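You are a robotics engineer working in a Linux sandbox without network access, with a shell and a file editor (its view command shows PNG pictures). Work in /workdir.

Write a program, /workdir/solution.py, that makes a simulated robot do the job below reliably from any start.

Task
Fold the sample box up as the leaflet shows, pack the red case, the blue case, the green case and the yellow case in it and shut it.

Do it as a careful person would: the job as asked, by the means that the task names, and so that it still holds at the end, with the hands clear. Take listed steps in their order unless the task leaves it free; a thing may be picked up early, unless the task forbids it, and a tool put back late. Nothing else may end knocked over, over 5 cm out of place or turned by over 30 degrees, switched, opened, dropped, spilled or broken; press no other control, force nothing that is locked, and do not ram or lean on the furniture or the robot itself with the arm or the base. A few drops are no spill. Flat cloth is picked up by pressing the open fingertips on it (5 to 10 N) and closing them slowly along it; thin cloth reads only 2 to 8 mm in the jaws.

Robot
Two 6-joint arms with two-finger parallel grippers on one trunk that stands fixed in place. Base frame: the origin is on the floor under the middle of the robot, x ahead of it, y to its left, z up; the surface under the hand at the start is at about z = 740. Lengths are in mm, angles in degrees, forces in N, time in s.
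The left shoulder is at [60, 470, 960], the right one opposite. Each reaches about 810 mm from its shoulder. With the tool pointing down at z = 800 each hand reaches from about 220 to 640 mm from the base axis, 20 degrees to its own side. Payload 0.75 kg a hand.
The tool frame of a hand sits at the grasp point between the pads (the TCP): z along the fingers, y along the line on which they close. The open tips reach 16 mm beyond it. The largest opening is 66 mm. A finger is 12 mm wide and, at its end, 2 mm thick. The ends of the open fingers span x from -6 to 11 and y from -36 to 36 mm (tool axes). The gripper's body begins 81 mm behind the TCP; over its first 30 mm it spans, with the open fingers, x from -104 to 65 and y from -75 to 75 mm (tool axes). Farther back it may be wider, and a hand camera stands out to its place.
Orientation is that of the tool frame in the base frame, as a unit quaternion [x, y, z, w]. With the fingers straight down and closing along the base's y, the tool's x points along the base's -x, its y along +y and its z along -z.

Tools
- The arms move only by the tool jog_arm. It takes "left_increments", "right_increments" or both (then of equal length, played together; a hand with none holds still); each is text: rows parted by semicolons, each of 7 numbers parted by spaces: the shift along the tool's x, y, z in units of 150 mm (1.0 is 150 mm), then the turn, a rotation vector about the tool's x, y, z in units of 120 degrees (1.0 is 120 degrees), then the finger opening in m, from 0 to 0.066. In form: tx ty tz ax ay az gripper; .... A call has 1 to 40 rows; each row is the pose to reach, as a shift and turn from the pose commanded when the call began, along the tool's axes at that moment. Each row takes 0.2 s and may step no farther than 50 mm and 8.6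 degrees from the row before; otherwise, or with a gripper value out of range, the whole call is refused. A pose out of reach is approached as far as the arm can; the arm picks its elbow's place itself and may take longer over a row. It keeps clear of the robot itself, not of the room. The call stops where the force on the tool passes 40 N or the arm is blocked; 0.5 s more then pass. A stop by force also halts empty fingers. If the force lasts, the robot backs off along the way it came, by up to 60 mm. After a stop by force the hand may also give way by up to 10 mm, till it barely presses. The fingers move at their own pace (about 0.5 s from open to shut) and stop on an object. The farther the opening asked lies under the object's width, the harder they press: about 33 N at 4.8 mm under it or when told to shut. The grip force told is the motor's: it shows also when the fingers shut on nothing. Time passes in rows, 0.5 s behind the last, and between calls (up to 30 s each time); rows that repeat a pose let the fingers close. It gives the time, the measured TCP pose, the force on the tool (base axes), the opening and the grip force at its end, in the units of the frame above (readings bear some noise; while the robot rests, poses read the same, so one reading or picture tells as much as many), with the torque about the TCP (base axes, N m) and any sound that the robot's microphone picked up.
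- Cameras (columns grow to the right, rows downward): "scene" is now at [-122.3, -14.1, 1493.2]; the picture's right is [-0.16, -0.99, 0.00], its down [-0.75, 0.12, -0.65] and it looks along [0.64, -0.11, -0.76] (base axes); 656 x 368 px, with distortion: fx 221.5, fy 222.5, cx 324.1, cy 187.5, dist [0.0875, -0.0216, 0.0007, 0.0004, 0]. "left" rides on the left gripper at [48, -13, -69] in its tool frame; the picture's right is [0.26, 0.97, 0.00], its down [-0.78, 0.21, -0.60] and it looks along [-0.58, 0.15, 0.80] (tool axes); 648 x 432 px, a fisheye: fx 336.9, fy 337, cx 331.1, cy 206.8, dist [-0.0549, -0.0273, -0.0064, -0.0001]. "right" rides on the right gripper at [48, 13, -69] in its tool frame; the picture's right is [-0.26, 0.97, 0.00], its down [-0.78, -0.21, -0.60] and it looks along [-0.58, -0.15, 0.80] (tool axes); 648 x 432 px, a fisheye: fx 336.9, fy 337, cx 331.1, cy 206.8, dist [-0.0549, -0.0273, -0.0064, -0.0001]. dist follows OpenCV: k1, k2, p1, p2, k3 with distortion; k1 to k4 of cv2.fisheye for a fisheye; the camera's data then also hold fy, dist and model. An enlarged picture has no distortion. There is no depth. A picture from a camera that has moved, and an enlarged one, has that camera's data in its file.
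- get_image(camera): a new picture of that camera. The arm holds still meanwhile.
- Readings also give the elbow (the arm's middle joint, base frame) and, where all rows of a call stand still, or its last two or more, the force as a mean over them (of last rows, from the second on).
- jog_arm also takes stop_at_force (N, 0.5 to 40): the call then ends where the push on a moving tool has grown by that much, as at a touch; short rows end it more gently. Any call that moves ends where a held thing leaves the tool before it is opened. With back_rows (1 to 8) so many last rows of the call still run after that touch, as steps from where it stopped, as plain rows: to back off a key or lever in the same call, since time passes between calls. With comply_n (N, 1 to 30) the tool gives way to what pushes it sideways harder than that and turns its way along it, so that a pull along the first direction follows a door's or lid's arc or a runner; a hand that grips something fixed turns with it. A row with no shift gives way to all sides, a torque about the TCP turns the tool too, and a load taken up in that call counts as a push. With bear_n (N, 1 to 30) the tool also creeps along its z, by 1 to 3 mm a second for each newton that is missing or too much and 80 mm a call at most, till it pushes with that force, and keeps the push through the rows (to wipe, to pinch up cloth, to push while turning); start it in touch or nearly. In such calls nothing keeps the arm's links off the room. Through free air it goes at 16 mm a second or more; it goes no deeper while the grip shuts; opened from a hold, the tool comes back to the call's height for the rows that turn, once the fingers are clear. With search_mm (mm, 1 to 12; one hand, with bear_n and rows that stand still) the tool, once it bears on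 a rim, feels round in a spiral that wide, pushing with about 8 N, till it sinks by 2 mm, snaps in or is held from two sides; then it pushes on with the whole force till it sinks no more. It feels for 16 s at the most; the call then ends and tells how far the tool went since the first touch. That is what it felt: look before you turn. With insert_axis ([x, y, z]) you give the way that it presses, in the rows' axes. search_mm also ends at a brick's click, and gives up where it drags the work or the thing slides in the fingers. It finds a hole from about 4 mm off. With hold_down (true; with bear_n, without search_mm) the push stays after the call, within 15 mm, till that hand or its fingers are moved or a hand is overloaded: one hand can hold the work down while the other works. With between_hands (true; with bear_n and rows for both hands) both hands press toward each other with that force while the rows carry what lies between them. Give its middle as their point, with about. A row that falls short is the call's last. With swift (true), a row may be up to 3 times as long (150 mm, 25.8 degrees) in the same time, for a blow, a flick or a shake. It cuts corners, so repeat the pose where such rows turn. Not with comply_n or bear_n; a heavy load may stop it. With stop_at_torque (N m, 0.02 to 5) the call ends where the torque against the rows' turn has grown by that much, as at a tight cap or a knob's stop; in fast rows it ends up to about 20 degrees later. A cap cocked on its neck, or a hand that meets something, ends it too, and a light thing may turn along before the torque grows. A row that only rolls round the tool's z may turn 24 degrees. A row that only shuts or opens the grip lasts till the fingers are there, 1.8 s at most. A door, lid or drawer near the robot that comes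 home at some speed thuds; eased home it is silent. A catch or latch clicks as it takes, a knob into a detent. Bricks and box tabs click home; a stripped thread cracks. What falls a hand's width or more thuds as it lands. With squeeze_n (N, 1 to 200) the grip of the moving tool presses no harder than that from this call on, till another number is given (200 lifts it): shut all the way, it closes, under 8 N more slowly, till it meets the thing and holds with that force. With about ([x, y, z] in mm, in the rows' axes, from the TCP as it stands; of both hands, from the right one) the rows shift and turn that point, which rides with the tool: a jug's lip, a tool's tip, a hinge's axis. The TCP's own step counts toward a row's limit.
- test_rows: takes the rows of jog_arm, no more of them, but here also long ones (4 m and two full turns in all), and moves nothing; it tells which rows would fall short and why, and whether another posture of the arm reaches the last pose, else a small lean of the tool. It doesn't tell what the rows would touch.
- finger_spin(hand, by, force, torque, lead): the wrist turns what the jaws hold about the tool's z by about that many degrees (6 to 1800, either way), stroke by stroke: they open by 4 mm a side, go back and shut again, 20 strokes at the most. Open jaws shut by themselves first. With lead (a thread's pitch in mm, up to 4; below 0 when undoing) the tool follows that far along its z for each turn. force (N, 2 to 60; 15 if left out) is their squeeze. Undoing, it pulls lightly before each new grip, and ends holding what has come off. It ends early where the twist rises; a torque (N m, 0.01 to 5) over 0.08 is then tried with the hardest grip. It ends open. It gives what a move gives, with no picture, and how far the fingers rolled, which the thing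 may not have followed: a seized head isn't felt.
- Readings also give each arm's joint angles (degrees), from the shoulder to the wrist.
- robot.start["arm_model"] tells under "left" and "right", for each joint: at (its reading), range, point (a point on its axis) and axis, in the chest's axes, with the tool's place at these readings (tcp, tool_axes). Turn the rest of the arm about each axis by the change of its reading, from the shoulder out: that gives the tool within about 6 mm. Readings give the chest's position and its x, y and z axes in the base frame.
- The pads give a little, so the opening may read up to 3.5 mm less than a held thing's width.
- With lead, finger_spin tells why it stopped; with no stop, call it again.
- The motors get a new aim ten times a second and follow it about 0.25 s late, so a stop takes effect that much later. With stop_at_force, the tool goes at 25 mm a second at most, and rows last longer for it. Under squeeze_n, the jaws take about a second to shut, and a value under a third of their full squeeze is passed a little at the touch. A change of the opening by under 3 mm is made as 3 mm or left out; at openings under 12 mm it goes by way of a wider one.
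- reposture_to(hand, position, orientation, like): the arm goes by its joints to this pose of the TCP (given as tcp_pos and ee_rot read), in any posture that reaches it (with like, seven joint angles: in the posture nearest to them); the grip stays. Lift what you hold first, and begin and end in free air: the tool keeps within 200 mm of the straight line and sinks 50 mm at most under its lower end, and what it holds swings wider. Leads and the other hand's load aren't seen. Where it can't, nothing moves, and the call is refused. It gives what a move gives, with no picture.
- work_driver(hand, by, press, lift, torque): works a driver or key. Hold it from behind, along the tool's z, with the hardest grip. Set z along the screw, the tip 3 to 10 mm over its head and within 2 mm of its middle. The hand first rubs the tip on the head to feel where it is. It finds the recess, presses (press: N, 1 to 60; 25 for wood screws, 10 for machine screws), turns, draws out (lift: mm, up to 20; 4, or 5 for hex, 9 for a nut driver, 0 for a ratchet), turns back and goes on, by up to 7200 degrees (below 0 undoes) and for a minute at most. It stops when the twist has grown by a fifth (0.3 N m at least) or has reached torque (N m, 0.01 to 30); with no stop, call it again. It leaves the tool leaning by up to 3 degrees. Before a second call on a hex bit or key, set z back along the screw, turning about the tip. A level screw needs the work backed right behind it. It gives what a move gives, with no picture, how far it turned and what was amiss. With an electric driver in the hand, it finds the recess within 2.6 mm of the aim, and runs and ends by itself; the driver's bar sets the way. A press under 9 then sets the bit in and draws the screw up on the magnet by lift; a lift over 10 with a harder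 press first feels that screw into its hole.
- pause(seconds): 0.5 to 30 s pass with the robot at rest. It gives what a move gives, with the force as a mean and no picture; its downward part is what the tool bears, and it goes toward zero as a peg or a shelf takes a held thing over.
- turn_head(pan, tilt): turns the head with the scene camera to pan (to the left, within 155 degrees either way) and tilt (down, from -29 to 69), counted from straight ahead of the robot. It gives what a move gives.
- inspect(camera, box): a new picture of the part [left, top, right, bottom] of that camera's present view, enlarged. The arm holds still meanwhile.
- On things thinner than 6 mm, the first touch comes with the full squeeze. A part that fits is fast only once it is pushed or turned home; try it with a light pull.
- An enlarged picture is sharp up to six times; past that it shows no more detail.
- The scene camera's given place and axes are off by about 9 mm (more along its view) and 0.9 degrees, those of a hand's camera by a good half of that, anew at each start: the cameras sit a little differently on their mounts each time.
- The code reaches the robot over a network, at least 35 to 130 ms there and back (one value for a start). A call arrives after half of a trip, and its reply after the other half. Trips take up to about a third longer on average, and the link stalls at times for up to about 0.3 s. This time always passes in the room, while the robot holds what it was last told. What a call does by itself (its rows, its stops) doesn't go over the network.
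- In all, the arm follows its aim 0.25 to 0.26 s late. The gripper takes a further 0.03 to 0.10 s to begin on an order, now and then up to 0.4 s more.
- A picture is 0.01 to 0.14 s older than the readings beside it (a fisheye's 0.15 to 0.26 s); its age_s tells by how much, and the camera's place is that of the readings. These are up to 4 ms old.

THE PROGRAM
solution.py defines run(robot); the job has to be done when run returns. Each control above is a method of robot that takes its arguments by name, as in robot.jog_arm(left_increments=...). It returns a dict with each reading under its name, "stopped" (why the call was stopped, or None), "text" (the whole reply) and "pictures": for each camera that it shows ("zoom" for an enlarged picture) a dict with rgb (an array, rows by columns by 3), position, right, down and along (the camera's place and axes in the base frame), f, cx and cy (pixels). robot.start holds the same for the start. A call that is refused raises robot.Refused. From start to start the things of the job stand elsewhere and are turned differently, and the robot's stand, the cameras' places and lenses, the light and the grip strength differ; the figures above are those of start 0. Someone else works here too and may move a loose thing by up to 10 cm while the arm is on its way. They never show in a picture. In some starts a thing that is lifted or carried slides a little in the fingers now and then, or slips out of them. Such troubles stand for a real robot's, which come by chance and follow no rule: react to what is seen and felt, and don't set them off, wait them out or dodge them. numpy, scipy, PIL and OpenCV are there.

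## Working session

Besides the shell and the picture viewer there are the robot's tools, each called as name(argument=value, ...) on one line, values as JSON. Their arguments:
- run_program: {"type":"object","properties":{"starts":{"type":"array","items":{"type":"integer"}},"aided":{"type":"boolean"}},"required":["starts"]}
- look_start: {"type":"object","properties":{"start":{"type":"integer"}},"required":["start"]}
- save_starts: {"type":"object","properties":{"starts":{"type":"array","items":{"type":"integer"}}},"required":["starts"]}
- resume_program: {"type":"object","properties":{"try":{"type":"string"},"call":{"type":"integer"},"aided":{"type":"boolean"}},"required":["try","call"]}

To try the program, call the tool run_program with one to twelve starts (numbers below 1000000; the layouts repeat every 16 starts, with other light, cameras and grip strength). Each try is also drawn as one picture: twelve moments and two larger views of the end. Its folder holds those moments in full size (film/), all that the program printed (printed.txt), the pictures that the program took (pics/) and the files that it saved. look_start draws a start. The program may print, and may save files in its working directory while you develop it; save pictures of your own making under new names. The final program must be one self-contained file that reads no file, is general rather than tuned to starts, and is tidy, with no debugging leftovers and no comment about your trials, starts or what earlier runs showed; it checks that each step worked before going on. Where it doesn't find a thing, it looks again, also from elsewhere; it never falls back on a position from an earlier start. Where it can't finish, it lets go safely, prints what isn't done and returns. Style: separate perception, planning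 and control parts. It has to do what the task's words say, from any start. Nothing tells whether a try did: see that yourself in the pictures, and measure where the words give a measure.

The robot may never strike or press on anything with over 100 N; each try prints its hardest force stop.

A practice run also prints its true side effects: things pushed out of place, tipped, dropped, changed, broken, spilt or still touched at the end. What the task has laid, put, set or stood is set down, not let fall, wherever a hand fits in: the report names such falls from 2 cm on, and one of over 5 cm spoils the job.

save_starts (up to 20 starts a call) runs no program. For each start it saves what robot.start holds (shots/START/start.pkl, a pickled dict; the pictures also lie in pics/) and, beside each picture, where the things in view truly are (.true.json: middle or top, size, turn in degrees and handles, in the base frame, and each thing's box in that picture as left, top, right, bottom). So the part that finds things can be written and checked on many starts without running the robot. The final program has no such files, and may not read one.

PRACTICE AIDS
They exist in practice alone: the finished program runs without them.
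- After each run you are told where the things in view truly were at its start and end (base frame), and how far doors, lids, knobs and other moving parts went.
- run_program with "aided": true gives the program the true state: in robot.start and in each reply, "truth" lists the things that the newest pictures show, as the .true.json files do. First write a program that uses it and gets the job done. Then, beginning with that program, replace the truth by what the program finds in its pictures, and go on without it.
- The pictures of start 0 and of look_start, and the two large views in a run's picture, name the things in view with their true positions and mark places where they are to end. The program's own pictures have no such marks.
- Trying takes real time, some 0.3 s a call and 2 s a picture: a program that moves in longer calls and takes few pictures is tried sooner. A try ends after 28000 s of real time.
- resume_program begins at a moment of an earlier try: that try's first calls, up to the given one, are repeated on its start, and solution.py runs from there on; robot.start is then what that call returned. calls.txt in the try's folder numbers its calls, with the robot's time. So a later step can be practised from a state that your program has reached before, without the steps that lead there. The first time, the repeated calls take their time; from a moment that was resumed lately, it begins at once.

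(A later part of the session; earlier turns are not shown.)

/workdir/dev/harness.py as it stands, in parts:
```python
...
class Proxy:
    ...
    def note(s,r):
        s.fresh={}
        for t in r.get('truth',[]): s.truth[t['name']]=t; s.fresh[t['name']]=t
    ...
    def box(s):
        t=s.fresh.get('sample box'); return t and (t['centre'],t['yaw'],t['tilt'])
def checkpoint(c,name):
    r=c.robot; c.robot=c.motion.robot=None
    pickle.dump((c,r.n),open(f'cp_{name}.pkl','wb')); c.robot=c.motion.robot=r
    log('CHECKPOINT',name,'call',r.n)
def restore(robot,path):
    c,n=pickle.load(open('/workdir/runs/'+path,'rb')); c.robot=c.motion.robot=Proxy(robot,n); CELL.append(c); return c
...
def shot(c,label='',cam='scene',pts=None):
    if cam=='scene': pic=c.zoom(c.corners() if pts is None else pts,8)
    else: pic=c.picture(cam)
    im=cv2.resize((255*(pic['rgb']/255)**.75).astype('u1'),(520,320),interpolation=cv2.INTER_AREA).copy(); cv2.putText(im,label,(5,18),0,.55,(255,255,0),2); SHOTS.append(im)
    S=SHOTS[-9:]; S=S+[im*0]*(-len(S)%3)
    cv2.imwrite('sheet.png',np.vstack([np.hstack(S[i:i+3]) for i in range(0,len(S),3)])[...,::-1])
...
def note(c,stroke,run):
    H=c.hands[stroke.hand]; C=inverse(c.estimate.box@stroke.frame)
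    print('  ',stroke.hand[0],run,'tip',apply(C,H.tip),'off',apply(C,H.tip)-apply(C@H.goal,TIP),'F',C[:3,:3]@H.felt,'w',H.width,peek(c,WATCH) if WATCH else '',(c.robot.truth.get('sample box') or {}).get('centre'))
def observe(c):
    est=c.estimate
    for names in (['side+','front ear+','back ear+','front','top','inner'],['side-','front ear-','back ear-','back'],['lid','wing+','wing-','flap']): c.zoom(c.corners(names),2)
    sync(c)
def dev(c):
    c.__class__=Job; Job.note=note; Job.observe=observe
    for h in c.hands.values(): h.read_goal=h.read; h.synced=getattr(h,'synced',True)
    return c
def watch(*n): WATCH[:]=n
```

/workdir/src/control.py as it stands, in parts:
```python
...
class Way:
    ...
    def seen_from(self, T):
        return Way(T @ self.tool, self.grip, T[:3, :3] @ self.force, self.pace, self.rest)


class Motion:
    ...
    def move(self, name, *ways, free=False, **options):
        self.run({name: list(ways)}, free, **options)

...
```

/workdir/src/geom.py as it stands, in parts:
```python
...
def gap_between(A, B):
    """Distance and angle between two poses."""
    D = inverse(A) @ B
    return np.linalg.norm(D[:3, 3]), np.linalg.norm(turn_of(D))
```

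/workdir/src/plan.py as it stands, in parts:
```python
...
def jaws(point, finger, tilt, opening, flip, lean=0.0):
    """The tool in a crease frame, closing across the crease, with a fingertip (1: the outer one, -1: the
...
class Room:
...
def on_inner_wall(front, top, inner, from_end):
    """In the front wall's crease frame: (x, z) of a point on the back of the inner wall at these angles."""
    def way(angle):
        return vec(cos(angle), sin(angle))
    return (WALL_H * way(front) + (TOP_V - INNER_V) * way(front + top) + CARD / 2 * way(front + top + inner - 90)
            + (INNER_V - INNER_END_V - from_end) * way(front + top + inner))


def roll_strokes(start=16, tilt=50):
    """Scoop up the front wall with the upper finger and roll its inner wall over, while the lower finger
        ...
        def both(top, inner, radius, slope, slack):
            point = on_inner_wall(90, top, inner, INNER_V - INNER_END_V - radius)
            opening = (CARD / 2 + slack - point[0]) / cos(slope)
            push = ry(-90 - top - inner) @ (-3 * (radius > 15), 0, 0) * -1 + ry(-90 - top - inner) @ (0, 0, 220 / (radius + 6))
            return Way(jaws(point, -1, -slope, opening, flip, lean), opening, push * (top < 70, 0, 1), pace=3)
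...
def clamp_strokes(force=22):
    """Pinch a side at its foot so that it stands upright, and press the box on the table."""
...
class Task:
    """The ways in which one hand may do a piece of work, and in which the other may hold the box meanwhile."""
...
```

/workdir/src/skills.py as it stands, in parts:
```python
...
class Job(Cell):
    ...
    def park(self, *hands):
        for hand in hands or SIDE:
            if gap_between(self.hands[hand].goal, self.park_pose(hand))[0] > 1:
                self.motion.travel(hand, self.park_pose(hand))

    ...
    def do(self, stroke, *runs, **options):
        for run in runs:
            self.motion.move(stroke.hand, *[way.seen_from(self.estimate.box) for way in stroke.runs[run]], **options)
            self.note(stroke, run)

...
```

```bash
cd /workdir; cat src/plan.py src/skills.py src/work.py
```

```text
from work import *

# ======================================================================================
# Planning: strokes of a hand in the box frame, and where the box has to lie for them
# ======================================================================================


def edge_points(solid, step=16.0):
    """Points along the edges of a solid made by block()."""
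    points = []
    for i in range(8):
        for j in (i | 1, i | 2, i | 4):
            if j != i:
                count = int(np.linalg.norm(solid[j] - solid[i]) / step) + 2
                points.append(np.linspace(solid[i], solid[j], count))
    return np.unique(np.vstack(points).round(3), axis=0)


BODY_POINTS = {h: np.vstack([edge_points(s) for s in hand_body_solids(h)]) for h in SIDE}


def finger_points(opening, sides=(1, -1), step=1.0):
    """Points along the long edges of the fingers."""
    z = np.arange(16, -81, -step)
    table = np.array([(at, *x, *y) for at, x, y in FINGER_SECTIONS])[::-1]
    x0, x1, y0, y1 = (np.interp(z, table[:, 0], table[:, k]) for k in range(1, 5))
    return np.vstack([np.c_[x, s * (opening / 2 + y), z] for s in sides for x in (x0, x1) for y in (y0, y1)])


def hand_points(hand, T, opening):
    return apply(T, np.vstack([BODY_POINTS[hand], finger_points(opening, step=12.0)]))


def box_clearance(points, angles):
    """Least distance of points (box frame) from the panels that don't lie on the table."""
    least = np.inf
    for name, T in panel_poses(angles).items():
        outline = PANELS[name][3]
        if apply(T, np.c_[outline, np.zeros(len(outline))])[:, 2].max() > 6:
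            p = apply(inverse(T), points)
            outside = np.maximum(np.r_[outline.min(0), 0] - p, p - np.r_[outline.max(0), CARD])
            least = min(least, np.linalg.norm(np.maximum(outside, 0), axis=1).min())
    return least


def crease_frame(hinge, along, angles=None):
    """In the box frame: origin on the crease, x across it to the flap lying flat, z to the inner face."""
    parent, at, axis, _ = PANELS[hinge]
    return panel_poses(angles or {})[parent] @ pose(at + np.abs(axis) * along,
                                                     np.stack([np.cross(UP, axis), -axis, UP], 1))


def crease_torque(hinge, angle):
    """N mm that it takes to fold a crease to this angle."""
    _, _, axis, outline = PANELS[hinge]
    return 0.0184 * np.ptp(outline @ axis[:2]) * (0.48 * angle + 5.2)


def rest_angle(folded):
    """Where a crease springs back to."""
    return 0.52 * (folded - 10) + 1.2


def jaws(point, finger, tilt, opening, flip, lean=0.0):
    """The tool in a crease frame, closing across the crease, with a fingertip (1: the outer one, -1: the
    inner one) at point (x, z). Tilt raises the outer one; lean turns the hand about the line between them."""
    across = vec(cos(tilt), 0, sin(tilt))
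    z = ry(-tilt) @ vec(0, sin(lean), -cos(lean))
    middle = vec(point[0], 0, point[1]) + ry(-tilt) @ vec(-finger * opening / 2, 0, TIP_HALF_WIDTH * abs(sin(lean)))
    return tip_at(middle, np.stack([np.cross(flip * across, z), flip * across, z], 1))


class Stroke:
    """What one hand does, as named runs of waypoints in the box frame; the first waypoint is in free air."""

    def __init__(self, hand, frame=np.eye(4), cost=0.0, **runs):
        self.hand, self.cost, self.frame = hand, cost, frame
        self.runs = {name: [way.seen_from(frame) for way in ways] for name, ways in runs.items()}
        ways = [way for run in self.runs.values() for way in run]
        self.first = ways[0]
        self.keys, opening = [(raised_to(ways[0].tool, 110), ways[0].grip)], None
        for way in ways:
            opening = opening if way.grip is None else way.grip
            mm, degrees = gap_between(self.keys[-1][0], way.tool)
            if mm > 25 or degrees > 12 or way is ways[-1] or way.force @ way.force > 50 and mm > 4:
                self.keys.append((way.tool, opening))

    def points(self):
        return np.vstack([hand_points(self.hand, T, opening) for T, opening in self.keys])

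    def tree(self):
        return cKDTree(self.points)

    def margin(self, boxes, room):
        """For each pose of the box: by how many mm, roughly, it may lie off before this stroke fails."""
        margin = np.min([3 * joint_margin(self.hand, boxes @ T) - 9 for T, _ in self.keys], 0)
        open_ = np.flatnonzero(margin > 0)
        if len(open_):
            low = self.points[self.points[:, 2] < PLATE_Z + 14 - TABLE_Z]
            margin[open_] = np.minimum(margin[open_], room.clearance(boxes[open_], low))
        return margin


class Room:
    def clearance(self, boxes, points):
        x = boxes[:, 0, :3] @ points.T + boxes[:, 0, 3:]
        return np.where(points[:, 2] > 15, x - PLATE_X - 12, 99).min(1)


def hands_apart(worker, holder):
    held = hand_points(holder.hand, holder.runs["press"][-1].tool, 0)
    return worker.tree.query(held, distance_upper_bound=60)[0].min()


def variants(alongs, leans=(0,)):
    return itertools.product(SIDE, alongs, leans, (1, -1))


def crack_strokes(hinge, width, alongs, tilt=36):
    """Pin the card beside a flat flap with one fingertip, nip the flap's edge with the other, and tilt."""
    inner, down = (width + 5 - 65, CARD / 2), (0, 0, -25)
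    for hand, along, lean, flip in variants(alongs):
        def at(t, opening):
            return jaws(inner, -1, t, opening, flip, lean)
        nip = width - inner[0] - 2
        yield Stroke(hand, crease_frame(hinge, along),
                     hover=[Way(raised(at(-3, 65), 9), 65)],
                     press=[Way(at(-3, 65), force=down, pace=4, rest=1)],
                     nip=[Way(at(-3, nip), nip - 20, down, pace=1, rest=3)],
                     tilt=[Way(at(-1.5, nip), force=down, pace=1, rest=1), Way(at(8, nip), force=down, pace=3),
                           Way(at(tilt, nip - 4), nip - 26, down, pace=6)],
                     leave=[Way(at(tilt - 10, 62), 66, (0, 0, -4), pace=8), Way(raised(at(0, 64), 14), pace=12)])


def lift_path(width, start, angle):
    """Where the tip of an upright finger is when its face, set beside the edge of a flap at the start
    angle, has pushed it to this angle."""
    grip = max(width * sin(start) - CARD / 2, 4.0)
    if angle <= 90:
        x, z = width * cos(angle) + CARD / 2 * sin(angle), width * sin(angle) - CARD / 2 * cos(angle)
        return vec(x - 0.088 * grip, z - grip)
    return (ry(-angle) @ (width - 12, 0, -CARD / 2))[::2]


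def sweep_strokes(hinge, width, alongs, start, end, press):
    """Fold a flap that stands a little off the table over, with the inner face of one finger."""
    for hand, along, lean, flip in variants(alongs, (0, 15, -15)):
        def at(angle, shift=(0, 0)):
            return jaws(lift_path(width, start, angle) + shift, 1, -3 if angle < 40 else 0, 66, flip, lean)

        def push(angle):
            return ry(-angle) @ (0, 0, crease_torque(hinge, angle) / (width - 12)) - (2 * (angle < 60), 0, 0)
        fold = [Way(at(a), force=push(a), pace=5) for a in np.linspace(start, end, 12)]
        yield Stroke(hand, crease_frame(hinge, along), cost=abs(lean),
                     hover=[Way(at(start, (8, 9)), 66)],
                     fold=[Way(at(start, (8, 1)), pace=5)] + fold,
                     press=[Way(at(end), force=ry(-end) @ (0, 0, press), pace=3, rest=3)],
                     leave=[Way(at(110), pace=8), Way(at(90, (14, 0)), pace=8), Way(at(90, (14, 25)))])


def ear_strokes(ear, end=139):
    """Take an ear of a standing side loosely between the fingertips, low down, and turn it in."""
    s = 1 if "+" in ear else -1
    radius = 47 if "front" in ear else 42
    frame = crease_frame(ear, s * (SIDE_U + 8), {"side" + ear[-1]: 90}) @ pose((0, 0, -0.5))
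    upward = frame[2, :3]
    for hand, lean, flip in itertools.product(SIDE, (0, 12, -12), (1, -1)):
        def at(angle, opening, back=0.0, up=0.0):
            z, y = ry(-angle) @ (-upward * cos(lean) + (sin(lean), 0, 0)), ry(-angle) @ (0, 0, flip)
            tip = ry(-angle) @ (radius, 0, opening / 2 - CARD / 2 - back) + up * upward
            return tip_at(tip, np.stack([np.cross(y, z), y, z], 1))
        fold = [Way(at(a, 6), force=ry(-a) @ (0, 0, crease_torque(ear, a) / radius), pace=10)
                for a in np.linspace(0, end, 11)[1:]]
        yield Stroke(hand, frame, cost=abs(lean),
                     hover=[Way(at(0, 40, 22, 46), 40)],
                     fold=[Way(at(0, 40, 20), pace=10), Way(at(0, 6, 1.6), 6, pace=5)] + fold,
                     leave=[Way(at(a, 6), pace=10) for a in np.linspace(end, 82, 5)[1:]]
                     + [Way(at(82, 16, 6), 16), Way(at(82, 16, 6, 55), pace=12)])


def on_inner_wall(front, top, inner, from_end):
    """In the front wall's crease frame: (x, z) of a point on the back of the inner wall at these angles."""
    def way(angle):
        return vec(cos(angle), sin(angle))
    return (WALL_H * way(front) + (TOP_V - INNER_V) * way(front + top) + CARD / 2 * way(front + top + inner - 90)
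            + (INNER_V - INNER_END_V - from_end) * way(front + top + inner))


def roll_strokes(start=16, tilt=50):
    """Scoop up the front wall with the upper finger and roll its inner wall over, while the lower finger
    backs it from outside; the jaws end shut on the foot of both."""
    ramp = vec(sin(tilt - 24), cos(tilt - 24))
    for hand, along, lean, flip in variants((0,), (0, 15, -15)):
        def upper(point, opening, push=0.0):
            return Way(jaws(point, -1, -tilt, opening, flip, lean), opening, (-push, 0, 0), pace=6)

        def both(top, inner, radius, slope, slack):
            point = on_inner_wall(90, top, inner, INNER_V - INNER_END_V - radius)
            opening = (CARD / 2 + slack - point[0]) / cos(slope)
            push = ry(-90 - top - inner) @ (-3 * (radius > 15), 0, 0) * -1 + ry(-90 - top - inner) @ (0, 0, 220 / (radius + 6))
            return Way(jaws(point, -1, -slope, opening, flip, lean), opening, push * (top < 70, 0, 1), pace=3)
        end = on_inner_wall(0, 1, start, 0)
        scoop = [upper(on_inner_wall(*angles, 0) - grip * ramp, 0, 1.5) for angles, grip in
                 (((0, 1, start), end[1] - 1), ((6, 5, 22), 13), ((14, 10, 28), 15), ((30, 10, 30), 16))]
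        rise = [upper(on_inner_wall(front, 10, 28, from_end), opening, 2.5)
                for front, from_end, opening in ((45, 14, 0), (60, 20, 0), (74, 27, 10), (86, 30, 20))]
        roll = [both(*state) for state in ((12, 28, 12, 50, 4), (28, 30, 12, 48, 4), (45, 33, 12, 42, 3), (62, 35, 12, 35, 3),
                                           (78, 35, 12, 28, 3), (92, 36, 13, 20, 3), (92, 42, 22, 14, 3), (92, 50, 31, 8, 3),
                                           (92, 58, 38, 3, 3))]
        home = jaws((-8, 10), -1, 0, 9.5, flip, lean)
        yield Stroke(hand, crease_frame("front", along), cost=abs(lean),
                     hover=[upper((end[0] + 8, 11), 0)],
                     fold=[upper((end[0] + 8, 1.5), 0)] + scoop + rise, roll=roll,
                     shut=[Way(home, 0, pace=2, rest=3)],
                     leave=[Way(home, 40, rest=1), Way(raised(home, 50), pace=12)])


LEANS = [(0, 0)] + [(azimuth, lean) for lean in (15, 30) for azimuth in range(0, 360, 45)]


def hold_strokes(spots, states, force=22):
    """Press the card on the table with the shut fingers."""
    for hand, spot, (azimuth, lean), roll in itertools.product(SIDE, spots, LEANS, (0, 90, 180, 270)):
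        R = leaning(azimuth, lean, roll)
        T = tip_at((*spot, CARD + TIP_HALF_WIDTH * abs(R[2, 0])), R)
        stroke = Stroke(hand, cost=lean / 3 + 3 * spots.index(spot), hover=[Way(raised(T, 9), 0)],
                        press=[Way(T, force=(0, 0, -force), pace=4, rest=1)], leave=[Way(raised(T, 15), pace=5)])
        stroke.states = states
        yield stroke


def clamp_strokes(force=22):
    """Pinch a side at its foot so that it stands upright, and press the box on the table."""
    for side in ("side+", "side-"):
        for hand, (along, away), flip in itertools.product(SIDE, ((45, 0), (34, 15), (18, 28)), (1, -1)):
            lean = -away if "+" in side else away

            def at(x, z, opening):
                return jaws((x, z), -1, 3, opening, flip, lean)
            stroke = Stroke(hand, crease_frame(side, along), cost=abs(lean) / 3,
                            hover=[Way(at(-8, 52, 36), 36)],
                            reach=[Way(at(-8, 4, 36), pace=10)],
                            pinch=[Way(at(-CARD / 2, 4, CARD), 0, pace=4, rest=4)],
                            press=[Way(at(-CARD / 2, CARD / 2, CARD), force=(0, 0, -force), pace=4, rest=1)],
                            leave=[Way(at(-CARD / 2, 5, CARD), pace=4), Way(at(-8, 6, 20), 20, rest=1), Way(at(-8, 52, 20), pace=12)])
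            stroke.states = ()
            yield stroke


class Task:
    """The ways in which one hand may do a piece of work, and in which the other may hold the box meanwhile."""

    def __init__(self, workers, holders=()):
        self.workers, self.holders = list(workers), list(holders)
        self.apart = {}

    def go_together(self, i, j):
        if (i, j) not in self.apart:
            worker, holder = self.workers[i], self.holders[j]
            if j not in self.apart:
                self.apart[j] = all(box_clearance(holder.points, angles) > 10 for angles in holder.states)
            self.apart[i, j] = worker.hand != holder.hand and self.apart[j] and hands_apart(worker, holder) > 23
        return self.apart[i, j]

    def margins(self, boxes, room):
        return [np.array([s.margin(boxes, room) for s in strokes]) for strokes in (self.workers, self.holders)]

    def pick(self, margins, k, least):
        """The best worker and holder for the k-th pose, or None."""
        def ranked(strokes, margin):
            good = np.flatnonzero(margin[:, k] >= least)
            return sorted(good, key=lambda i: strokes[i].cost - min(margin[i, k], 25))
        for i in ranked(self.workers, margins[0]):
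            if not self.holders:
                return self.workers[i], None
            for j in ranked(self.holders, margins[1]):
                if self.go_together(i, j):
                    return self.workers[i], self.holders[j]
        return None
from plan import *


class Job(Cell):
    room = Room()

    def note(self, *a):
        pass

    # ---- hands -----------------------------------------------------------------------

    def park(self, *hands):
        for hand in hands or SIDE:
            if gap_between(self.hands[hand].goal, self.park_pose(hand))[0] > 1:
                self.motion.travel(hand, self.park_pose(hand))

    def approach(self, stroke):
        way = stroke.first.seen_from(self.estimate.box)
        self.motion.travel(stroke.hand, way.tool, way.grip)

    def aim(self, stroke):
        self.motion.move(stroke.hand, stroke.first.seen_from(self.estimate.box), free=True)
        self.motion.settle(stroke.hand)

    def do(self, stroke, *runs, **options):
        for run in runs:
            self.motion.move(stroke.hand, *[way.seen_from(self.estimate.box) for way in stroke.runs[run]], **options)
            self.note(stroke, run)

    # ---- where the box lies --------------------------------------------------------------

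    def arrange(self, task, *later):
        """The worker and the holder for a task; the box is first moved to where they reach it, if need be."""
        for _ in range(5):
            here = self.estimate.box[None]
            chosen = task.pick(task.margins(here, self.room), 0, 4)
            if chosen:
                return chosen
            self.park()
            shifts = np.array(list(itertools.product(np.arange(-200, 201, 12.5), repeat=2)))
            boxes = np.array([pose((*shift, 0)) @ here[0] for shift in shifts])
            cost = np.linalg.norm(shifts, axis=1)
            for rank, other in enumerate(later):
                served = np.min([m.max(0) for m in other.margins(boxes, self.room) if len(m)], 0) >= 14
                cost += 80 / (1 + rank / 2) * ~served
            margins = task.margins(boxes, self.room)
            best = next((k for k in np.argsort(cost) if task.pick(margins, k, 16)), None)
            if best is None:
                raise Failed("no place for the box")
            self.shift_box(boxes[best])
        raise Failed("the box would not go to its place")

    def shift_box(self, target):
        """Press on the card and slide it."""
        est = self.estimate
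        strokes = list(hold_strokes([(0, 20), (0, -30), (0, 100)], (), 12))
        both = np.array([est.box, target])
        ranked = sorted(strokes, key=lambda s: s.cost - min(s.margin(both, self.room).min(), 25) * 3)
        stroke = next(s for s in ranked if box_clearance(s.points, est.angles) > 10)
        hand = self.hands[stroke.hand]
        self.approach(stroke)
        self.do(stroke, "press")
        start, way, pressed = hand.tip, target[:3, 3] - est.box[:3, 3], hand.goal
        lead = 4 * unit(way)
        for _ in range(3):
            self.motion.move(hand.name, Way(pose(way + lead) @ pressed, force=(0, 0, -12), pace=15))
            short = (way - (hand.tip - start)) * (1, 1, 0)
            if np.linalg.norm(short) < 4:
                break
            lead += short
        moved = (hand.tip - start) * (1, 1, 0)
        self.motion.move(hand.name, Way(pose(moved) @ pressed, force=(0, 0, -5)), Way(pose(moved + 15 * UP) @ pressed, pace=5))
        est.x[est.BOX][:2] += moved[:2]
        print("shifted", way, moved)
        self.park(hand.name)
        self.observe()

    # ---- folds ---------------------------------------------------------------------------

    def crack(self, task, *later):
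        """Start a flat flap; the angle that it was taken to."""
        for _ in range(6):
            stroke, _ = self.arrange(task, *later)
            self.park(*(h for h in SIDE if h != stroke.hand))
            self.approach(stroke)
            self.observe()
            self.aim(stroke)
            self.do(stroke, "press")
            self.do(stroke, "nip", "tilt", squeeze_n=13)
            held = self.hands[stroke.hand].width > self.hands[stroke.hand].grip + 4
            self.do(stroke, "leave")
            if held:
                return
            print("slipped")
        raise Failed("a flap could not be lifted")

    def hold(self, holder):
        self.approach(holder)
        self.do(holder, "press")

    def fold(self, task, *later, dwell=0):
        worker, holder = self.arrange(task, *later)
        self.park()
        self.hold(holder)
        self.approach(worker)
        self.observe()
        self.aim(worker)
        self.do(worker, "fold")
        if "press" in worker.runs:
            self.do(worker, "press")
        if dwell:
            self.motion.take(self.robot.pause(seconds=dwell))
        self.do(worker, "leave")
        self.park(worker.hand)
        self.do(holder, "leave")
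        self.park()
        self.observe()
from control import *


def pointing(direction, chisel):
    """The tool's axes with the fingers along direction and its x as near to chisel as may be."""
    z = unit(direction)
    x = unit(vec(*chisel) - z * (z @ vec(*chisel)))
    return np.stack([x, np.cross(z, x), z], 1)


def leaning(azimuth, lean, roll=0.0):
    """The tool's axes with the fingers down, leant by lean so that they point toward azimuth; at roll 0
    the camera is on the side that they point away from."""
    return rz(azimuth) @ ry(-lean) @ rz(roll) @ HAND_DOWN


def bearing(hand, point):
    return heading(vec(*point) - shoulder(hand))


class Cell:
    def __init__(self, robot):
        self.robot = robot
        self.estimate = Estimate(robot.start)
        self.motion = Motion(robot, self.estimate)
        self.hands = self.motion.hands

    def solids(self):
        return [s for h in self.hands.values() for s in arm_solids(h.name, h.tool, h.width)]

    def picture(self, camera):
        return self.robot.get_image(camera=camera)["pictures"][camera]

    def park_pose(self, hand):
        return pose((300, 400 * SIDE[hand], 960), leaning(-30 * SIDE[hand], 0))

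    def zoom(self, points, margin=6):
        """An enlarged scene picture that holds these points of the base frame."""
        pixels = project(self.overview, apply(inverse(self.estimate.camera("scene", self.overview)), points))
        size = self.overview["rgb"].shape[1::-1]
        low, high = np.clip(pixels.min(0) - margin, 0, size), np.clip(pixels.max(0) + margin, 0, size)
        return self.robot.inspect(camera="scene", box=[int(v) for v in (*low, *high)])["pictures"]["zoom"]

    def corners(self, names=PANELS):
        poses = panel_poses(self.estimate.angles)
        return np.vstack([apply(self.estimate.box @ poses[n], np.c_[PANELS[n][3], np.zeros(len(PANELS[n][3]))])
                          for n in names])

    def survey(self):
        est = self.estimate
        for hand in SIDE:
            self.motion.reposture(hand, self.park_pose(hand))
        self.robot.turn_head(pan=0, tilt=55)
        self.overview = self.picture("scene")
        place, match = find_blank(self.overview, est.camera("scene", self.overview), self.solids())
        est.reset(est.BOX, place, (30, 30, 5))
        zoom = self.zoom(self.corners(), 10)
        fits = []
        middle = vec(0, (FLAP_END_V + INNER_END_V) / 2, 0)
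        state = est.x.copy(), est.cov.copy()
        for guess in (place, vec(*apply(on_table(*place), 2 * middle)[:2], wrap(place[2] + 180))):
            est.x, est.cov = state[0].copy(), state[1].copy()
            est.reset(est.BOX, guess, (30, 30, 5))
            fits.append((est.see_box("scene", zoom, self.solids(), (20, 14, 10, 6, 4, 3, 3)), est.x, est.cov))
        print("blank", place, match, [f[0] for f in fits])
        _, est.x, est.cov = max(fits, key=lambda f: f[0][0])

    def look(self, hand, reaches=(8, 5, 3, 3)):
        self.last = self.picture(hand)
        return self.estimate.see_box(hand, self.last, self.solids(), reaches)

    def calibrate(self, hand):
        est, s = self.estimate, SIDE[hand]
        views = [((0, 20 + 40 * s, 45), 20, 0), ((0, 30 * s, 110), 10, 60), ((0, 60 + 60 * s, 120), 15, -60),
                 ((-20, 60 + 130 * s, 90), -10, 0), ((20, 60 * s, 100), 30, 0)]
        for k, (at, lean, roll) in enumerate(views):
            p = apply(est.box, at)
            p[0] = np.clip(p[0], 290, 440)
            T = tip_at(p, leaning(bearing(hand, p), lean, roll))
            if joint_margin(hand, T) < 0:
                print("skip view", k)
                continue
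            if k == 0:
                self.motion.move(hand, Way(pose((0, 0, 70)) @ T, pace=40))
            self.motion.move(hand, Way(T, pace=30, rest=1), free=True)
            picture = self.picture(hand)
            if k == 0:
                m = est.see_fingers(hand, picture, self.hands[hand].width)
                print("fingers", len(m), np.median(np.abs(m)))
                continue
            r = est.see_box(hand, picture, self.solids(), (40, 30, 20, 12, 8, 5, 3, 3) if k < 3 else (16, 10, 6, 3, 3))
            print(hand, k, r, est.x[est.PLAY], est.x[est.BOX])
        self.motion.move(hand, Way(self.park_pose(hand), pace=40), free=True)
```

```bash
cd /workdir; cat src/vision.py
```

```text
from boxmodel import *

# ======================================================================================
# Perception
# ======================================================================================

PLATE_X, PLATE_Z = 174.0, 834.0         # front edge of the plate that the arms stand on


def camera_pose(picture):
    U, _, V = np.linalg.svd(np.stack([picture["right"], picture["down"], picture["along"]], 1))
    return pose(picture["position"], U @ V)


def tool_reading(reply, hand):
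    return pose(reply[hand + "_tcp_pos"], Rotation.from_quat(reply[hand + "_ee_rot"]).as_matrix())


def project(picture, points):
    """Pixels of points that are given in the camera's frame."""
    x, y, z = points[..., 0], points[..., 1], points[..., 2]
    k = picture.get("dist")
    if picture.get("model") == "fisheye":
        r = np.hypot(x, y) + 1e-9
        angle = np.arctan2(r, z)
        t = np.minimum(angle, 1.3) ** 2
        scale = angle * (1 + t * (k[0] + t * (k[1] + t * (k[2] + t * k[3])))) / r
        a, b = x * scale, y * scale
    else:
        a, b = x / np.maximum(z, 1.0), y / np.maximum(z, 1.0)
        if picture.get("model") == "radial":
            t = np.minimum(a * a + b * b, 3.2)
            g = 1 + t * (k[0] + t * (k[1] + t * k[4]))
            a, b = (a * g + 2 * k[2] * a * b + k[3] * (t + 2 * a * a),
                    b * g + k[2] * (t + 2 * b * b) + 2 * k[3] * a * b)
    return np.stack([a * picture["f"] + picture["cx"], b * picture.get("fy", picture["f"]) + picture["cy"]], -1)


def sample(image, pixels, order=1):
    return map_coordinates(image, [pixels[..., 1], pixels[..., 0]], order=order)


def brownness(rgb):
    f = cv2.GaussianBlur(rgb.astype("f4"), (0, 0), 0.7)
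    return f[..., 0] - f[..., 2]


def block(x, y, z):
    return np.array([(a, b, c) for a in x for b in y for c in z], float)


FINGER_SECTIONS = ((16, (-1.6, 8.7), (0, 1.5)), (-10, (-10.5, 14.2), (2.3, 12)), (-36, (-19, 19.5), (4.6, 23)),
                   (-44, (-23, 25), (5.3, 25)), (-54, (-26, 29), (6, 26.5)), (-81, (-20, 22), (6.5, 27)))


def finger_solids(opening):
    """Convex pieces of both fingers, as corner points in the tool frame."""
    solids = []
    for s in (1, -1):
        rings = [block(x, s * (opening / 2 + vec(*y)), (z,)) for z, x, y in FINGER_SECTIONS]
        solids += [np.vstack(pair) for pair in zip(rings, rings[1:])]
    return solids


def hand_body_solids(hand):
    return [block((-32, 36), (-75, 75), (-81, -114)), block((40, 70), (-SIDE[hand] * 3, -SIDE[hand] * 30), (-68, -100)),
            block((-104, -30), (-26, 26), (-88, -150)), block((-32, 32), (-32, 32), (-114, -225))]


def arm_solids(hand, tool, opening):
    """Convex pieces of a whole arm in the base frame."""
    frames = joint_frames(hand, joints_for(hand, tool))
    solids = [apply(tool, solid) for solid in finger_solids(opening) + hand_body_solids(hand)]
    solids.append(apply(frames[2], block((-40, 330), (-48, 48), (-36, 36))))
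    solids.append(apply(frames[1], block((-36, 85), (-55, 55), (-40, 335))))
    return solids


def blot_out(mask, picture, solid):
    """Clear the pixels that a convex solid (camera frame) covers."""
    i, j = np.triu_indices(len(solid), 1)
    f = np.linspace(0, 1, 7)[:, None, None]
    points = (solid[i] * (1 - f) + solid[j] * f).reshape(-1, 3)
    points = points[points[:, 2] > 4]
    if len(points) > 2:
        pixels = np.clip(project(picture, points), -4000, 4000).astype(np.int32)
        cv2.fillConvexPoly(mask, cv2.convexHull(pixels), 0)


def clear_view(picture, camera, solids, margin):
    """1 where the picture shows the room and not the robot."""
    height, width = picture["rgb"].shape[:2]
    mask = np.ones((height, width), np.uint8)
    if picture.get("model") == "fisheye":
        rows, columns = np.mgrid[:height, :width]
        mask[np.hypot(columns - picture["cx"], rows - picture["cy"]) > 0.93 * picture["f"]] = 0
    plate = [block((-200, PLATE_X), (y, y + 150), (PLATE_Z - 62, PLATE_Z)) for y in range(-600, 600, 150)]
    for solid in solids + plate:
        blot_out(mask, picture, apply(inverse(camera), solid))
    return cv2.erode(mask, np.ones((2 * margin + 1,) * 2, np.uint8), borderValue=0)


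def falling_edges(image, clear, pixels, normals, reach, level):
    """Offsets along the normals to where the image falls most sharply nearby, and where that was found."""
    steps = np.arange(-reach - 2, reach + 2.1, 0.5)
    line = pixels[:, None] + normals[:, None] * steps[None, :, None]
    values, seen = sample(image, line), sample(clear, line, 0) > 0
    fall = (values[:, :-4] - values[:, 4:]) * (seen[:, :-4] & seen[:, 4:])
    a, b, c = fall[:, :-2], fall[:, 1:-1], fall[:, 2:]
    peak = (b >= a) & (b > c) & (b > level / 2) & seen[:, :-6] & seen[:, 6:]
    score = peak * np.minimum(b, level) * np.exp(-0.5 * (steps[3:-3] / reach) ** 2)
    i, j = np.arange(len(pixels)), score.argmax(1)
    a, b, c = a[i, j], b[i, j], c[i, j]
    return steps[3:-3][j] + 0.5 * np.clip(0.5 * (a - c) / (a - 2 * b + c - 1e-9), -1, 1), score.max(1) > 0


def finger_outline(opening):
    """Points on the edges of the fingers that a hand's own camera sees against the room, and their directions."""
    points, along = [], []
    for s in (1, -1):
        y = s * opening / 2
        edges = [((8.7, y + s * 0.46, 16), (0.208, s * 0.414, -1), s, np.linspace(2, 30, 15))]
        if opening > 15:
            edges += [((8.7, y, 16), (-1, 0, 0), -s, np.linspace(2.5, 8, 5)),
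                      ((-1.6, y, 16), (-0.331, s * 0.088, -1), -s, np.linspace(3, 30, 12))]
        for start, direction, sense, lengths in edges:
            points += [vec(*start) + vec(*direction) * d for d in lengths]
            along += [vec(*direction) * sense] * len(lengths)
    return np.array(points), np.array(along)


def first_hits(poses, eye, rays):
    """For rays from the eye (box frame): how many ray lengths away the nearest panel is, and its number."""
    nearest, which = np.full(len(rays), np.inf), np.full(len(rays), -1)
    for number, (name, (_, _, _, outline)) in enumerate(PANELS.items()):
        T = inverse(poses[name])
        o, d = apply(T, eye), rays @ T[:3, :3].T
        for z in (0.0, CARD):
            t = (z - o[2]) / np.where(np.abs(d[:, 2]) < 1e-9, 1e-9, d[:, 2])
            at = o[:2] + t[:, None] * d[:, :2]
            hit = (t > 0) & (t < nearest) & inside_polygon(outline, at)
            if name == "floor":
                hit &= ~((np.abs(np.abs(at[:, 0]) - 51) < 18) & (np.abs(at[:, 1] + 69.75) < 2.25))
            nearest[hit], which[hit] = t[hit], number
    return nearest, which


def fold_points(poses, panel, points):
    stack = np.array([poses[name] for name in PANELS])[panel]
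    return np.einsum("nij,nj->ni", stack[:, :3, :3], points) + stack[:, :3, 3]


class Estimate:
    """What is known of the arms' and cameras' errors and of the box, as a mean and a covariance."""

    ARM = {"left": slice(0, 9), "right": slice(15, 24)}
    MOUNT = {"left": slice(9, 15), "right": slice(24, 30), "scene": slice(30, 36)}
    PLAY = slice(36, 42)        # the error of the hand in the picture at hand that the model leaves
    BOX = slice(42, 45)
    ANGLES = slice(45, 45 + len(HINGES))

    def __init__(self, start):
        arm = [1, 1.2, 1.5, 2.5, 2, 2, 4, 4, 4, 4, 4, 4, 0.4, 0.4, 0.4]
        spread = vec(*arm, *arm, 7, 7, 9, 0.7, 0.7, 0.7, *[1] * 6, 1, 1, 1, *[0.05] * len(HINGES))
        self.x, self.cov = np.zeros(len(spread)), np.diag(spread ** 2)
        self.mount = {h: inverse(tool_reading(start, h)) @ camera_pose(start["pictures"][h]) for h in SIDE}

    @property
    def box(self):
        return on_table(*self.x[self.BOX])

    @property
    def angles(self):
        return dict(zip(HINGES, self.x[self.ANGLES]))

    def tool(self, hand, read):
        return true_tool(hand, read, self.x[self.ARM[hand]])

    def joints(self, hand, tool):
        return joints_to_read(hand, tool, self.x[self.ARM[hand]])

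    def reset(self, part, mean, spread):
        self.x[part] = mean
        self.cov[part, :] = self.cov[:, part] = 0
        self.cov[part, part] = np.diag(np.asarray(spread, float) ** 2)

    def box_may_have_moved(self, mm, degrees):
        self.cov[self.BOX, self.BOX] += np.diag(vec(mm, mm, degrees) ** 2)

    def expect(self, hinge, angle, spread):
        i = self.ANGLES.start + HINGES.index(hinge)
        self.reset(slice(i, i + 1), angle, [spread])

    def camera(self, name, picture, x=None):
        """The true pose of the camera that took a picture."""
        x = self.x if x is None else x
        if name == "scene":
            return camera_pose(picture) @ nudge(x[self.MOUNT[name]])
        tool = true_tool(name, camera_pose(picture) @ inverse(self.mount[name]), x[self.ARM[name]])
        return tool @ nudge(x[self.PLAY]) @ self.camera_in_tool(name, x)

    def camera_in_tool(self, hand, x):
        return nudge(x[self.MOUNT[hand]]) @ self.mount[hand]

    def refine(self, measure, free, reaches):
        """Fit the state to edges. measure(x, reach) searches for them and gives a function of the state
        for their misses in pixels, and their weights. Returns the last misses."""
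        prior, information = self.x.copy(), np.linalg.inv(self.cov)
        x, gained, misses = self.x.copy(), 0, np.zeros(0)
        for reach in reaches:
            miss, weight = measure(x, reach)
            if len(weight) < 8:
                return np.zeros(0)
            misses = miss(x)
            J = np.zeros((len(misses), len(x)))
            for i in free:
                step = np.zeros(len(x))
                step[i] = 0.01
                J[:, i] = (miss(x + step) - misses) / 0.01
            scale, dx = max(reach / 5, 0.6), np.zeros(len(x))
            for widen in (3, 2, 1.4, 1, 1):
                w = weight / scale ** 2 / (1 + ((misses + J @ dx) / (scale * widen)) ** 2) ** 2
                gained = J.T @ (J * w[:, None])
                dx = -np.linalg.solve(information + gained, J.T @ (w * misses) + information @ (x - prior))
            x, misses = x + dx, misses + J @ dx
        self.x, self.cov = x, np.linalg.inv(information + gained)
        return misses

    def see_fingers(self, hand, picture, opening):
        """Find the camera's place on the hand from its fingertips, seen against the card."""
        image = brownness(picture["rgb"])
        clear = np.ones(image.shape, np.uint8)
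        points, along = finger_outline(opening)

        def pixels(x, at):
            return project(picture, apply(inverse(self.camera_in_tool(hand, x)), at))

        def measure(x, reach):
            p = pixels(x, points)
            n = unit(pixels(x, points + 0.3 * along) - p)[:, ::-1] * (-1, 1)
            offset, found = falling_edges(image, clear, p, n, reach, np.percentile(image, 85) / 2.5)
            target, n, at = (p + n * offset[:, None])[found], n[found], points[found]
            return lambda y: ((pixels(y, at) - target) * n).sum(1), np.full(len(at), 0.3)

        part = self.MOUNT[hand]
        return self.refine(measure, range(part.start, part.stop), (40, 30, 20, 12, 6, 3, 3))

    def see_box(self, name, picture, solids, reaches):
        """Update from the outline of the box in a picture; solids are the robot's parts that may hide it."""
        self.reset(self.PLAY, 0, (0.7, 0.7, 0.5, 0.15, 0.15, 0.15))
        image = brownness(picture["rgb"])
        clear = clear_view(picture, self.camera(name, picture), solids, 4 + reaches[0] // 4)
        level = max(np.percentile(image[clear > 0], 95) / 2.5, 10) if clear.any() else 10
        folded = {}

        def view(x):
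            key = x[self.ANGLES].tobytes()
            if key not in folded:
                folded[key] = panel_poses(dict(zip(HINGES, x[self.ANGLES])))
            return inverse(self.camera(name, picture, x)) @ on_table(*x[self.BOX]), folded[key]

        def measure(x, reach):
            to_camera, poses = view(x)
            eye = inverse(to_camera)[:3, 3]
            faces = np.array([CARD * (apply(inverse(poses[p]), eye)[2] > CARD / 2) for p in PANELS])
            keep = ~RIM_IS_CREASE
            panel = RIM_PANEL[keep]
            flat = np.c_[RIM_AT[keep], faces[panel]]
            out = np.c_[RIM_NORMAL[keep], np.zeros(len(flat))]
            at, beside, ahead = (fold_points(poses, panel, flat + d) for d in (0, out, np.cross(UP, out)))
            inner = fold_points(poses, panel, flat - 0.3 * out)
            outer = fold_points(poses, panel, flat + 1.5 * out)
            behind, what = first_hits(poses, eye, outer - eye)
            shown = (first_hits(poses, eye, inner - eye)[0] > 0.999) & ((what < 0) | (what == panel))
            p, p_out, p_ahead = (project(picture, apply(to_camera, a)) for a in (at, beside, ahead))
            n = unit(p_ahead - p)[:, ::-1] * (1, -1)
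            across = ((p_out - p) * n).sum(1)
            n *= np.sign(across)[:, None]
            shown &= (apply(to_camera, at)[:, 2] > 20) & (np.abs(across) > 0.2) & (sample(clear, p, 0) > 0)
            panel, flat, p, n, edge = panel[shown], flat[shown], p[shown], n[shown], RIM_EDGE[keep][shown]
            self.expected = len(p)
            if not len(p):
                return None, ()
            offset, found = falling_edges(image, clear, p, n, reach, level)
            panel, flat, target, n, edge = (a[found] for a in (panel, flat, p + n * offset[:, None], n, edge))
            self.matched = (p, target)

            def miss(y):
                T, P = view(y)
                return ((project(picture, apply(T, fold_points(P, panel, flat))) - target) * n).sum(1)
            return miss, 1 / np.maximum(np.bincount(edge)[edge] / 1.5, 3) if len(edge) else ()

        parts = [self.MOUNT[name], self.BOX] + ([self.ARM[name], self.PLAY] if name in SIDE else [])
        free = [i for part in parts for i in range(part.start, part.stop)]
        free += [i for i in range(self.ANGLES.start, self.ANGLES.stop) if self.cov[i, i] > 0.01]
        misses = self.refine(measure, free, reaches)
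        return np.sum(np.abs(misses) < 1.2), self.expected


def table_view(picture, camera, xs, ys, z):
    """The pixels at which the picture shows a grid of points at one height."""
    X, Y = np.meshgrid(xs, ys, indexing="ij")
    return project(picture, apply(inverse(camera), np.stack([X, Y, np.full_like(X, z)], -1))).astype("f4")


def find_blank(picture, camera, solids):
    """The place and turn of the flat blank in a picture of the table, and how well it matches (0 to 1)."""
    cell, half = 4.0, 85
    xs, ys = np.arange(-240, 1100, cell), np.arange(-760, 760, cell)
    pixels = table_view(picture, camera, xs, ys, TABLE_Z + CARD)
    rgb = cv2.remap(picture["rgb"], pixels, None, cv2.INTER_LINEAR).astype("f4")
    seen = cv2.remap(clear_view(picture, camera, solids, 2), pixels, None, cv2.INTER_NEAREST) > 0
    r, g, b = rgb[..., 0], rgb[..., 1], rgb[..., 2]
    card = (r > 55) & (r - b > 0.24 * r) & (g > 0.62 * r) & (g < 0.92 * r) & (b > 0.3 * r)
    evidence = (np.where(card, 1, -1) * seen).astype("f4")
    best = (-np.inf,)
    for yaw in np.arange(-180, 180, 3.0):
        shape = np.zeros((2 * half + 1,) * 2, np.uint8)
        for _, _, _, outline in PANELS.values():
            corners = outline @ rz(yaw)[:2, :2].T / cell + half
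            cv2.fillPoly(shape, [np.round(corners[:, ::-1] * 16).astype(np.int32)], 1, shift=4)
        template = 2 * shape.astype("f4") - cv2.dilate(shape, np.ones((9, 9), np.uint8))
        scores = cv2.matchTemplate(evidence, template, cv2.TM_CCORR)
        i, j = np.unravel_index(scores.argmax(), scores.shape)
        if scores[i, j] > best[0]:
            best = (scores[i, j], xs[i + half], ys[j + half], yaw, scores[i, j] / np.abs(template).sum())
    return vec(*best[1:4]), best[4]
```

```bash
cd /workdir; cat runs/039_start10/out.txt; cat runs/044_start10/out.txt | head -30
```

```text
   r fold tip [ 1.4  0.7 57.4] off [-1.8  0.7  2.6] F [ 3.9 -0.6  2.9] w 19.6 {'front': 85.8, 'top': 7.5, 'inner': 24.0, 'side+': 74.7, 'side-': 92.0} [371.0, 3.0, 741.0]
   r roll0 tip [-3.8  0.6 55.9] off [-2.5  0.6  2.1] F [3.9 0.  4.3] w 19.6 {'front': 90.6, 'top': 8.1, 'inner': 24.0, 'side+': 74.7, 'side-': 92.0} [371.0, 3.0, 741.0]
   r roll1 tip [-5.   0.6 51.7] off [-1.5  0.6  2.7] F [ 5.5 -0.6  8.5] w 26.8 {'front': 90.7, 'top': 13.1, 'inner': 31.7, 'side+': 75.2, 'side-': 92.0} [371.0, 3.0, 741.0]
   r roll2 tip [-8.6  0.7 48.1] off [-2.9  0.7  2.5] F [ 3.  -0.1 11.9] w 27.6 {'front': 90.8, 'top': 24.4, 'inner': 39.0, 'side+': 76.8, 'side-': 92.0} [371.0, 3.0, 741.0]
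   r roll3 tip [-9.9  0.8 45.9] off [-2.7  0.8  4.4] F [ 0.2 -0.  12.5] w 27.6 {'front': 90.8, 'top': 37.4, 'inner': 39.2, 'side+': 78.9, 'side-': 92.0} [371.0, 3.0, 741.0]
   r roll4 tip [-11.    1.1  40. ] off [-2.1  1.1  3.3] F [ 0.8 -0.1 10.3] w 27.4 {'front': 90.8, 'top': 59.4, 'inner': 39.3, 'side+': 85.2, 'side-': 92.0} [371.0, 3.0, 741.0]
   r roll5 tip [-10.4   2.2  34.3] off [0.3 2.2 3.2] F [ 0.8 -3.   9.7] w 27.2 {'front': 88.1, 'top': 77.6, 'inner': 43.8, 'side+': 87.6, 'side-': 91.8} [371.0, 3.0, 741.0]
   r roll6 tip [-11.7   1.7  24.9] off [-0.9  1.7  0.3] F [1.8 0.1 4.3] w 23.2 {'front': 87.4, 'top': 87.8, 'inner': 56.4, 'side+': 89.3, 'side-': 91.7} [371.0, 3.0, 741.0]
   ( stopped in row 4 (right hand): the held thing left the tool; the commanded pose is now the measured one )
     cmd left None 532.9 [ 1.2  1.2 17.4] [  6.2 -10.2 -11.2   1.7   1.5  -0.2]
     cmd right None 533.7 [-0.2 -2.7  6. ] [-1.9 -4.3  1.5  0.4  0.2  0.2]
   r roll7 tip [-10.2   1.9  22.1] off [-2.1  1.9  3.3] F [2.7 0.5 6. ] w 18.6 {'front': 88.5, 'top': 96.7, 'inner': 59.4, 'side+': 89.9, 'side-': 91.7} [371.0, 4.0, 741.0]
   r shut0 tip [-9.6  2.2 22.2] off [-6.4  2.2  7.4] F [ 1.2 -0.4  9.6] w 16.8 {'front': 88.6, 'top': 96.6, 'inner': 61.9, 'side+': 90.0, 'side-': 91.7} [371.0, 4.0, 741.0]
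   r leave0 tip [-6.9  0.7 16.6] off [-3.6  0.7  1.8] F [ 0.9 -1.   2.6] w 40.0 {'front': 88.2, 'top': 94.2, 'inner': 54.8, 'side+': 89.6, 'side-': 91.7} [371.0, 4.0, 741.0]
   r leave1 tip [-4.1 -2.7 64.5] off [-0.8 -2.7 -0.3] F [ 0.1 -0.2 -1. ] w 39.8 {'front': 51.3, 'top': 54.9, 'inner': 32.4, 'side+': 80.7, 'side-': 92.0} [371.0, 3.0, 741.0]
   l leave tip [ 2.7 -0.1 54.7] off [ 0.7 -0.1  0.8] F [ 0.4  0.1 -1.2] w 20.2 {'front': 50.8, 'top': 54.8, 'inner': 32.4, 'side+': 80.6, 'side-': 81.5} [375.0, 1.0, 741.0]
sync  140 335 [378.2   2.1 -14.1] ([375.0, 1.0, 741.0], -14.0, 0) front:51 top:55 inner:32 side+:81 fe+:81 be+:80 side-:82 fe-:80 be-:80
CHECKPOINT end call 385
   r fold tip [ 1.5  1.1 57.7] off [-1.8  1.1  2.8] F [ 3.9 -0.6  3.1] w 19.6 {'front': 85.6, 'top': 7.7, 'inner': 24.3} [371.0, 3.0, 741.0]
   r r5 tip [-10.4   2.   41.1] off [-3.7  2.   7.1] F [ 2.4 -0.5 13.4] w 23.0 {'front': 90.7, 'top': 20.8, 'inner': 91.8} [371.0, 3.0, 741.0]
      grasp 2.3 []
   r r6 tip [-14.3   1.4  33.1] off [-4.7  1.4  6. ] F [ 0.3 -0.7  8.3] w 30.0 {'front': 90.6, 'top': 20.1, 'inner': 102.1} [371.0, 3.0, 741.0]
      grasp 1.5 []
   r r7 tip [-16.5   1.4  25.9] off [-5.3  1.4  6.8] F [ 3.7  0.5 12.4] w 30.8 {'front': 90.6, 'top': 22.7, 'inner': 109.4} [371.0, 3.0, 741.0]
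      grasp 3.6 []
   r r8 tip [-16.7   1.7  18.6] off [-5.4  1.7  6.7] F [ 1.4 -0.6 12.9] w 31.2 {'front': 90.5, 'top': 27.7, 'inner': 113.7} [371.0, 3.0, 741.0]
      grasp 4.2 []
CHECKPOINT r8 call 357
   r shut tip [-5.6  1.7 13.9] off [-2.3  1.7  3.9] F [2.6 0.1 5.4] w 8.0 {'front': 90.7, 'top': 56.8, 'inner': 122.3} [371.0, 3.0, 741.0]
   r shut tip [-5.6  1.7 13.9] off [-2.3  1.7  3.9] F [2.6 0.1 5.4] w 8.0 {'front': 90.7, 'top': 57.0, 'inner': 122.2} [371.0, 3.0, 741.0]
      grasp 27.7 []
   r leave tip [-3.8  0.7 59.5] off [-0.5  0.7 -0.5] F [-0.4 -1.1 -1.1] w 40.0 {'front': 52.0, 'top': 26.0, 'inner': 68.1} [371.0, 3.0, 741.0]
   l leave tip [ 2.3  0.8 54. ] off [0.4 0.8 0.1] F [-0.9  0.1 -1. ] w 20.2 {'front': 51.5, 'top': 25.9, 'inner': 67.8} [375.0, 1.0, 741.0]
sync  164 333 [378.2   1.8 -14.2] ([375.0, 1.0, 741.0], -14.0, 0) front:52 top:26 inner:68 side+:81 fe+:81 be+:80 side-:82 fe-:81 be-:80
CHECKPOINT end call 371
```

```bash
cd /workdir; python - <<'E'
import re
s=open('src/plan.py').read()
a=s.index("        def both(top, inner, radius, slope, slack):"); b=s.index("        end = on_inner_wall(0, 1, start, 0)")
s=s[:a]+'''        def both(top, inner, radius, slope, slack):
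            point = on_inner_wall(90, top, inner, INNER_V - INNER_END_V - radius)
            opening = (CARD / 2 + slack - point[0]) / cos(slope)
            push = ry(-90 - top - inner) @ vec(0.4, 0, 1) * 250 / (radius + 9)
            return Way(jaws(point, -1, -slope, opening, flip, lean), opening, push, pace=3)
'''+s[b:]
a=s.index("        roll = [both("); b=s.index("        home = jaws((-8, 10)")
s=s[:a]+'''        roll = [both(*state) for state in ((12, 28, 10, 50, 4), (28, 31, 12, 48, 4), (45, 34, 14.5, 42, 3), (62, 37, 17, 35, 3),
                                           (78, 40, 19.5, 28, 3), (94, 43, 22, 20, 3), (96, 48, 27, 14, 3), (96, 53, 33, 8, 3),
                                           (96, 58, 38, 3, 3))]
'''+s[b:]
s=s.replace("(74, 27, 10), (86, 30, 20))]","(74, 28, 10), (86, 33, 20))]")
open('src/plan.py','w').write(s)
E
cat > solution.py <<'E'
import sys; sys.path.insert(0,'/workdir/dev')
from harness import *
@guarded
def run(robot):
    c=dev(restore(robot,'035_start10/cp_aim.pkl')); m=c.motion
    roll=Task(roll_strokes(),clamp_strokes())
    watch('front','top','inner')
    w=min((s for s in roll.workers if s.hand=='right'),key=lambda s:gap_between(c.estimate.box@s.first.tool,c.hands['right'].goal)[1])
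    h=min((s for s in roll.holders if s.hand=='left'),key=lambda s:sum(gap_between(c.estimate.box@s.runs['press'][0].tool,c.hands['left'].goal)))
    def say(l): note(c,w,l); print('      grasp',m.reply['right_grasp_force'],[x for x in m.reply['text'].split('\n')[20:] if 'head pan' not in x and 'chest' not in x])
    c.do(w,'fold',squeeze_n=200)
    W=[x.seen_from(c.estimate.box) for x in w.runs['roll']]
    m.move(w.hand,*W[:6]); say('r5')
    m.move(w.hand,*W[6:]); say('r8')
    checkpoint(c,'r8')
    c.do(w,'shut'); say('shut')
    checkpoint(c,'shut')
    H=c.hands[w.hand]
    for f in (15,10,7,5,3):
        m.move(w.hand,Way(H.goal,0,rest=5),squeeze_n=f); say('sq%d'%f)
    c.do(w,'leave'); c.park(w.hand); c.do(h,'leave'); c.park(); c.observe(); shot(c,'end')
E
```

```text
(no output)
```

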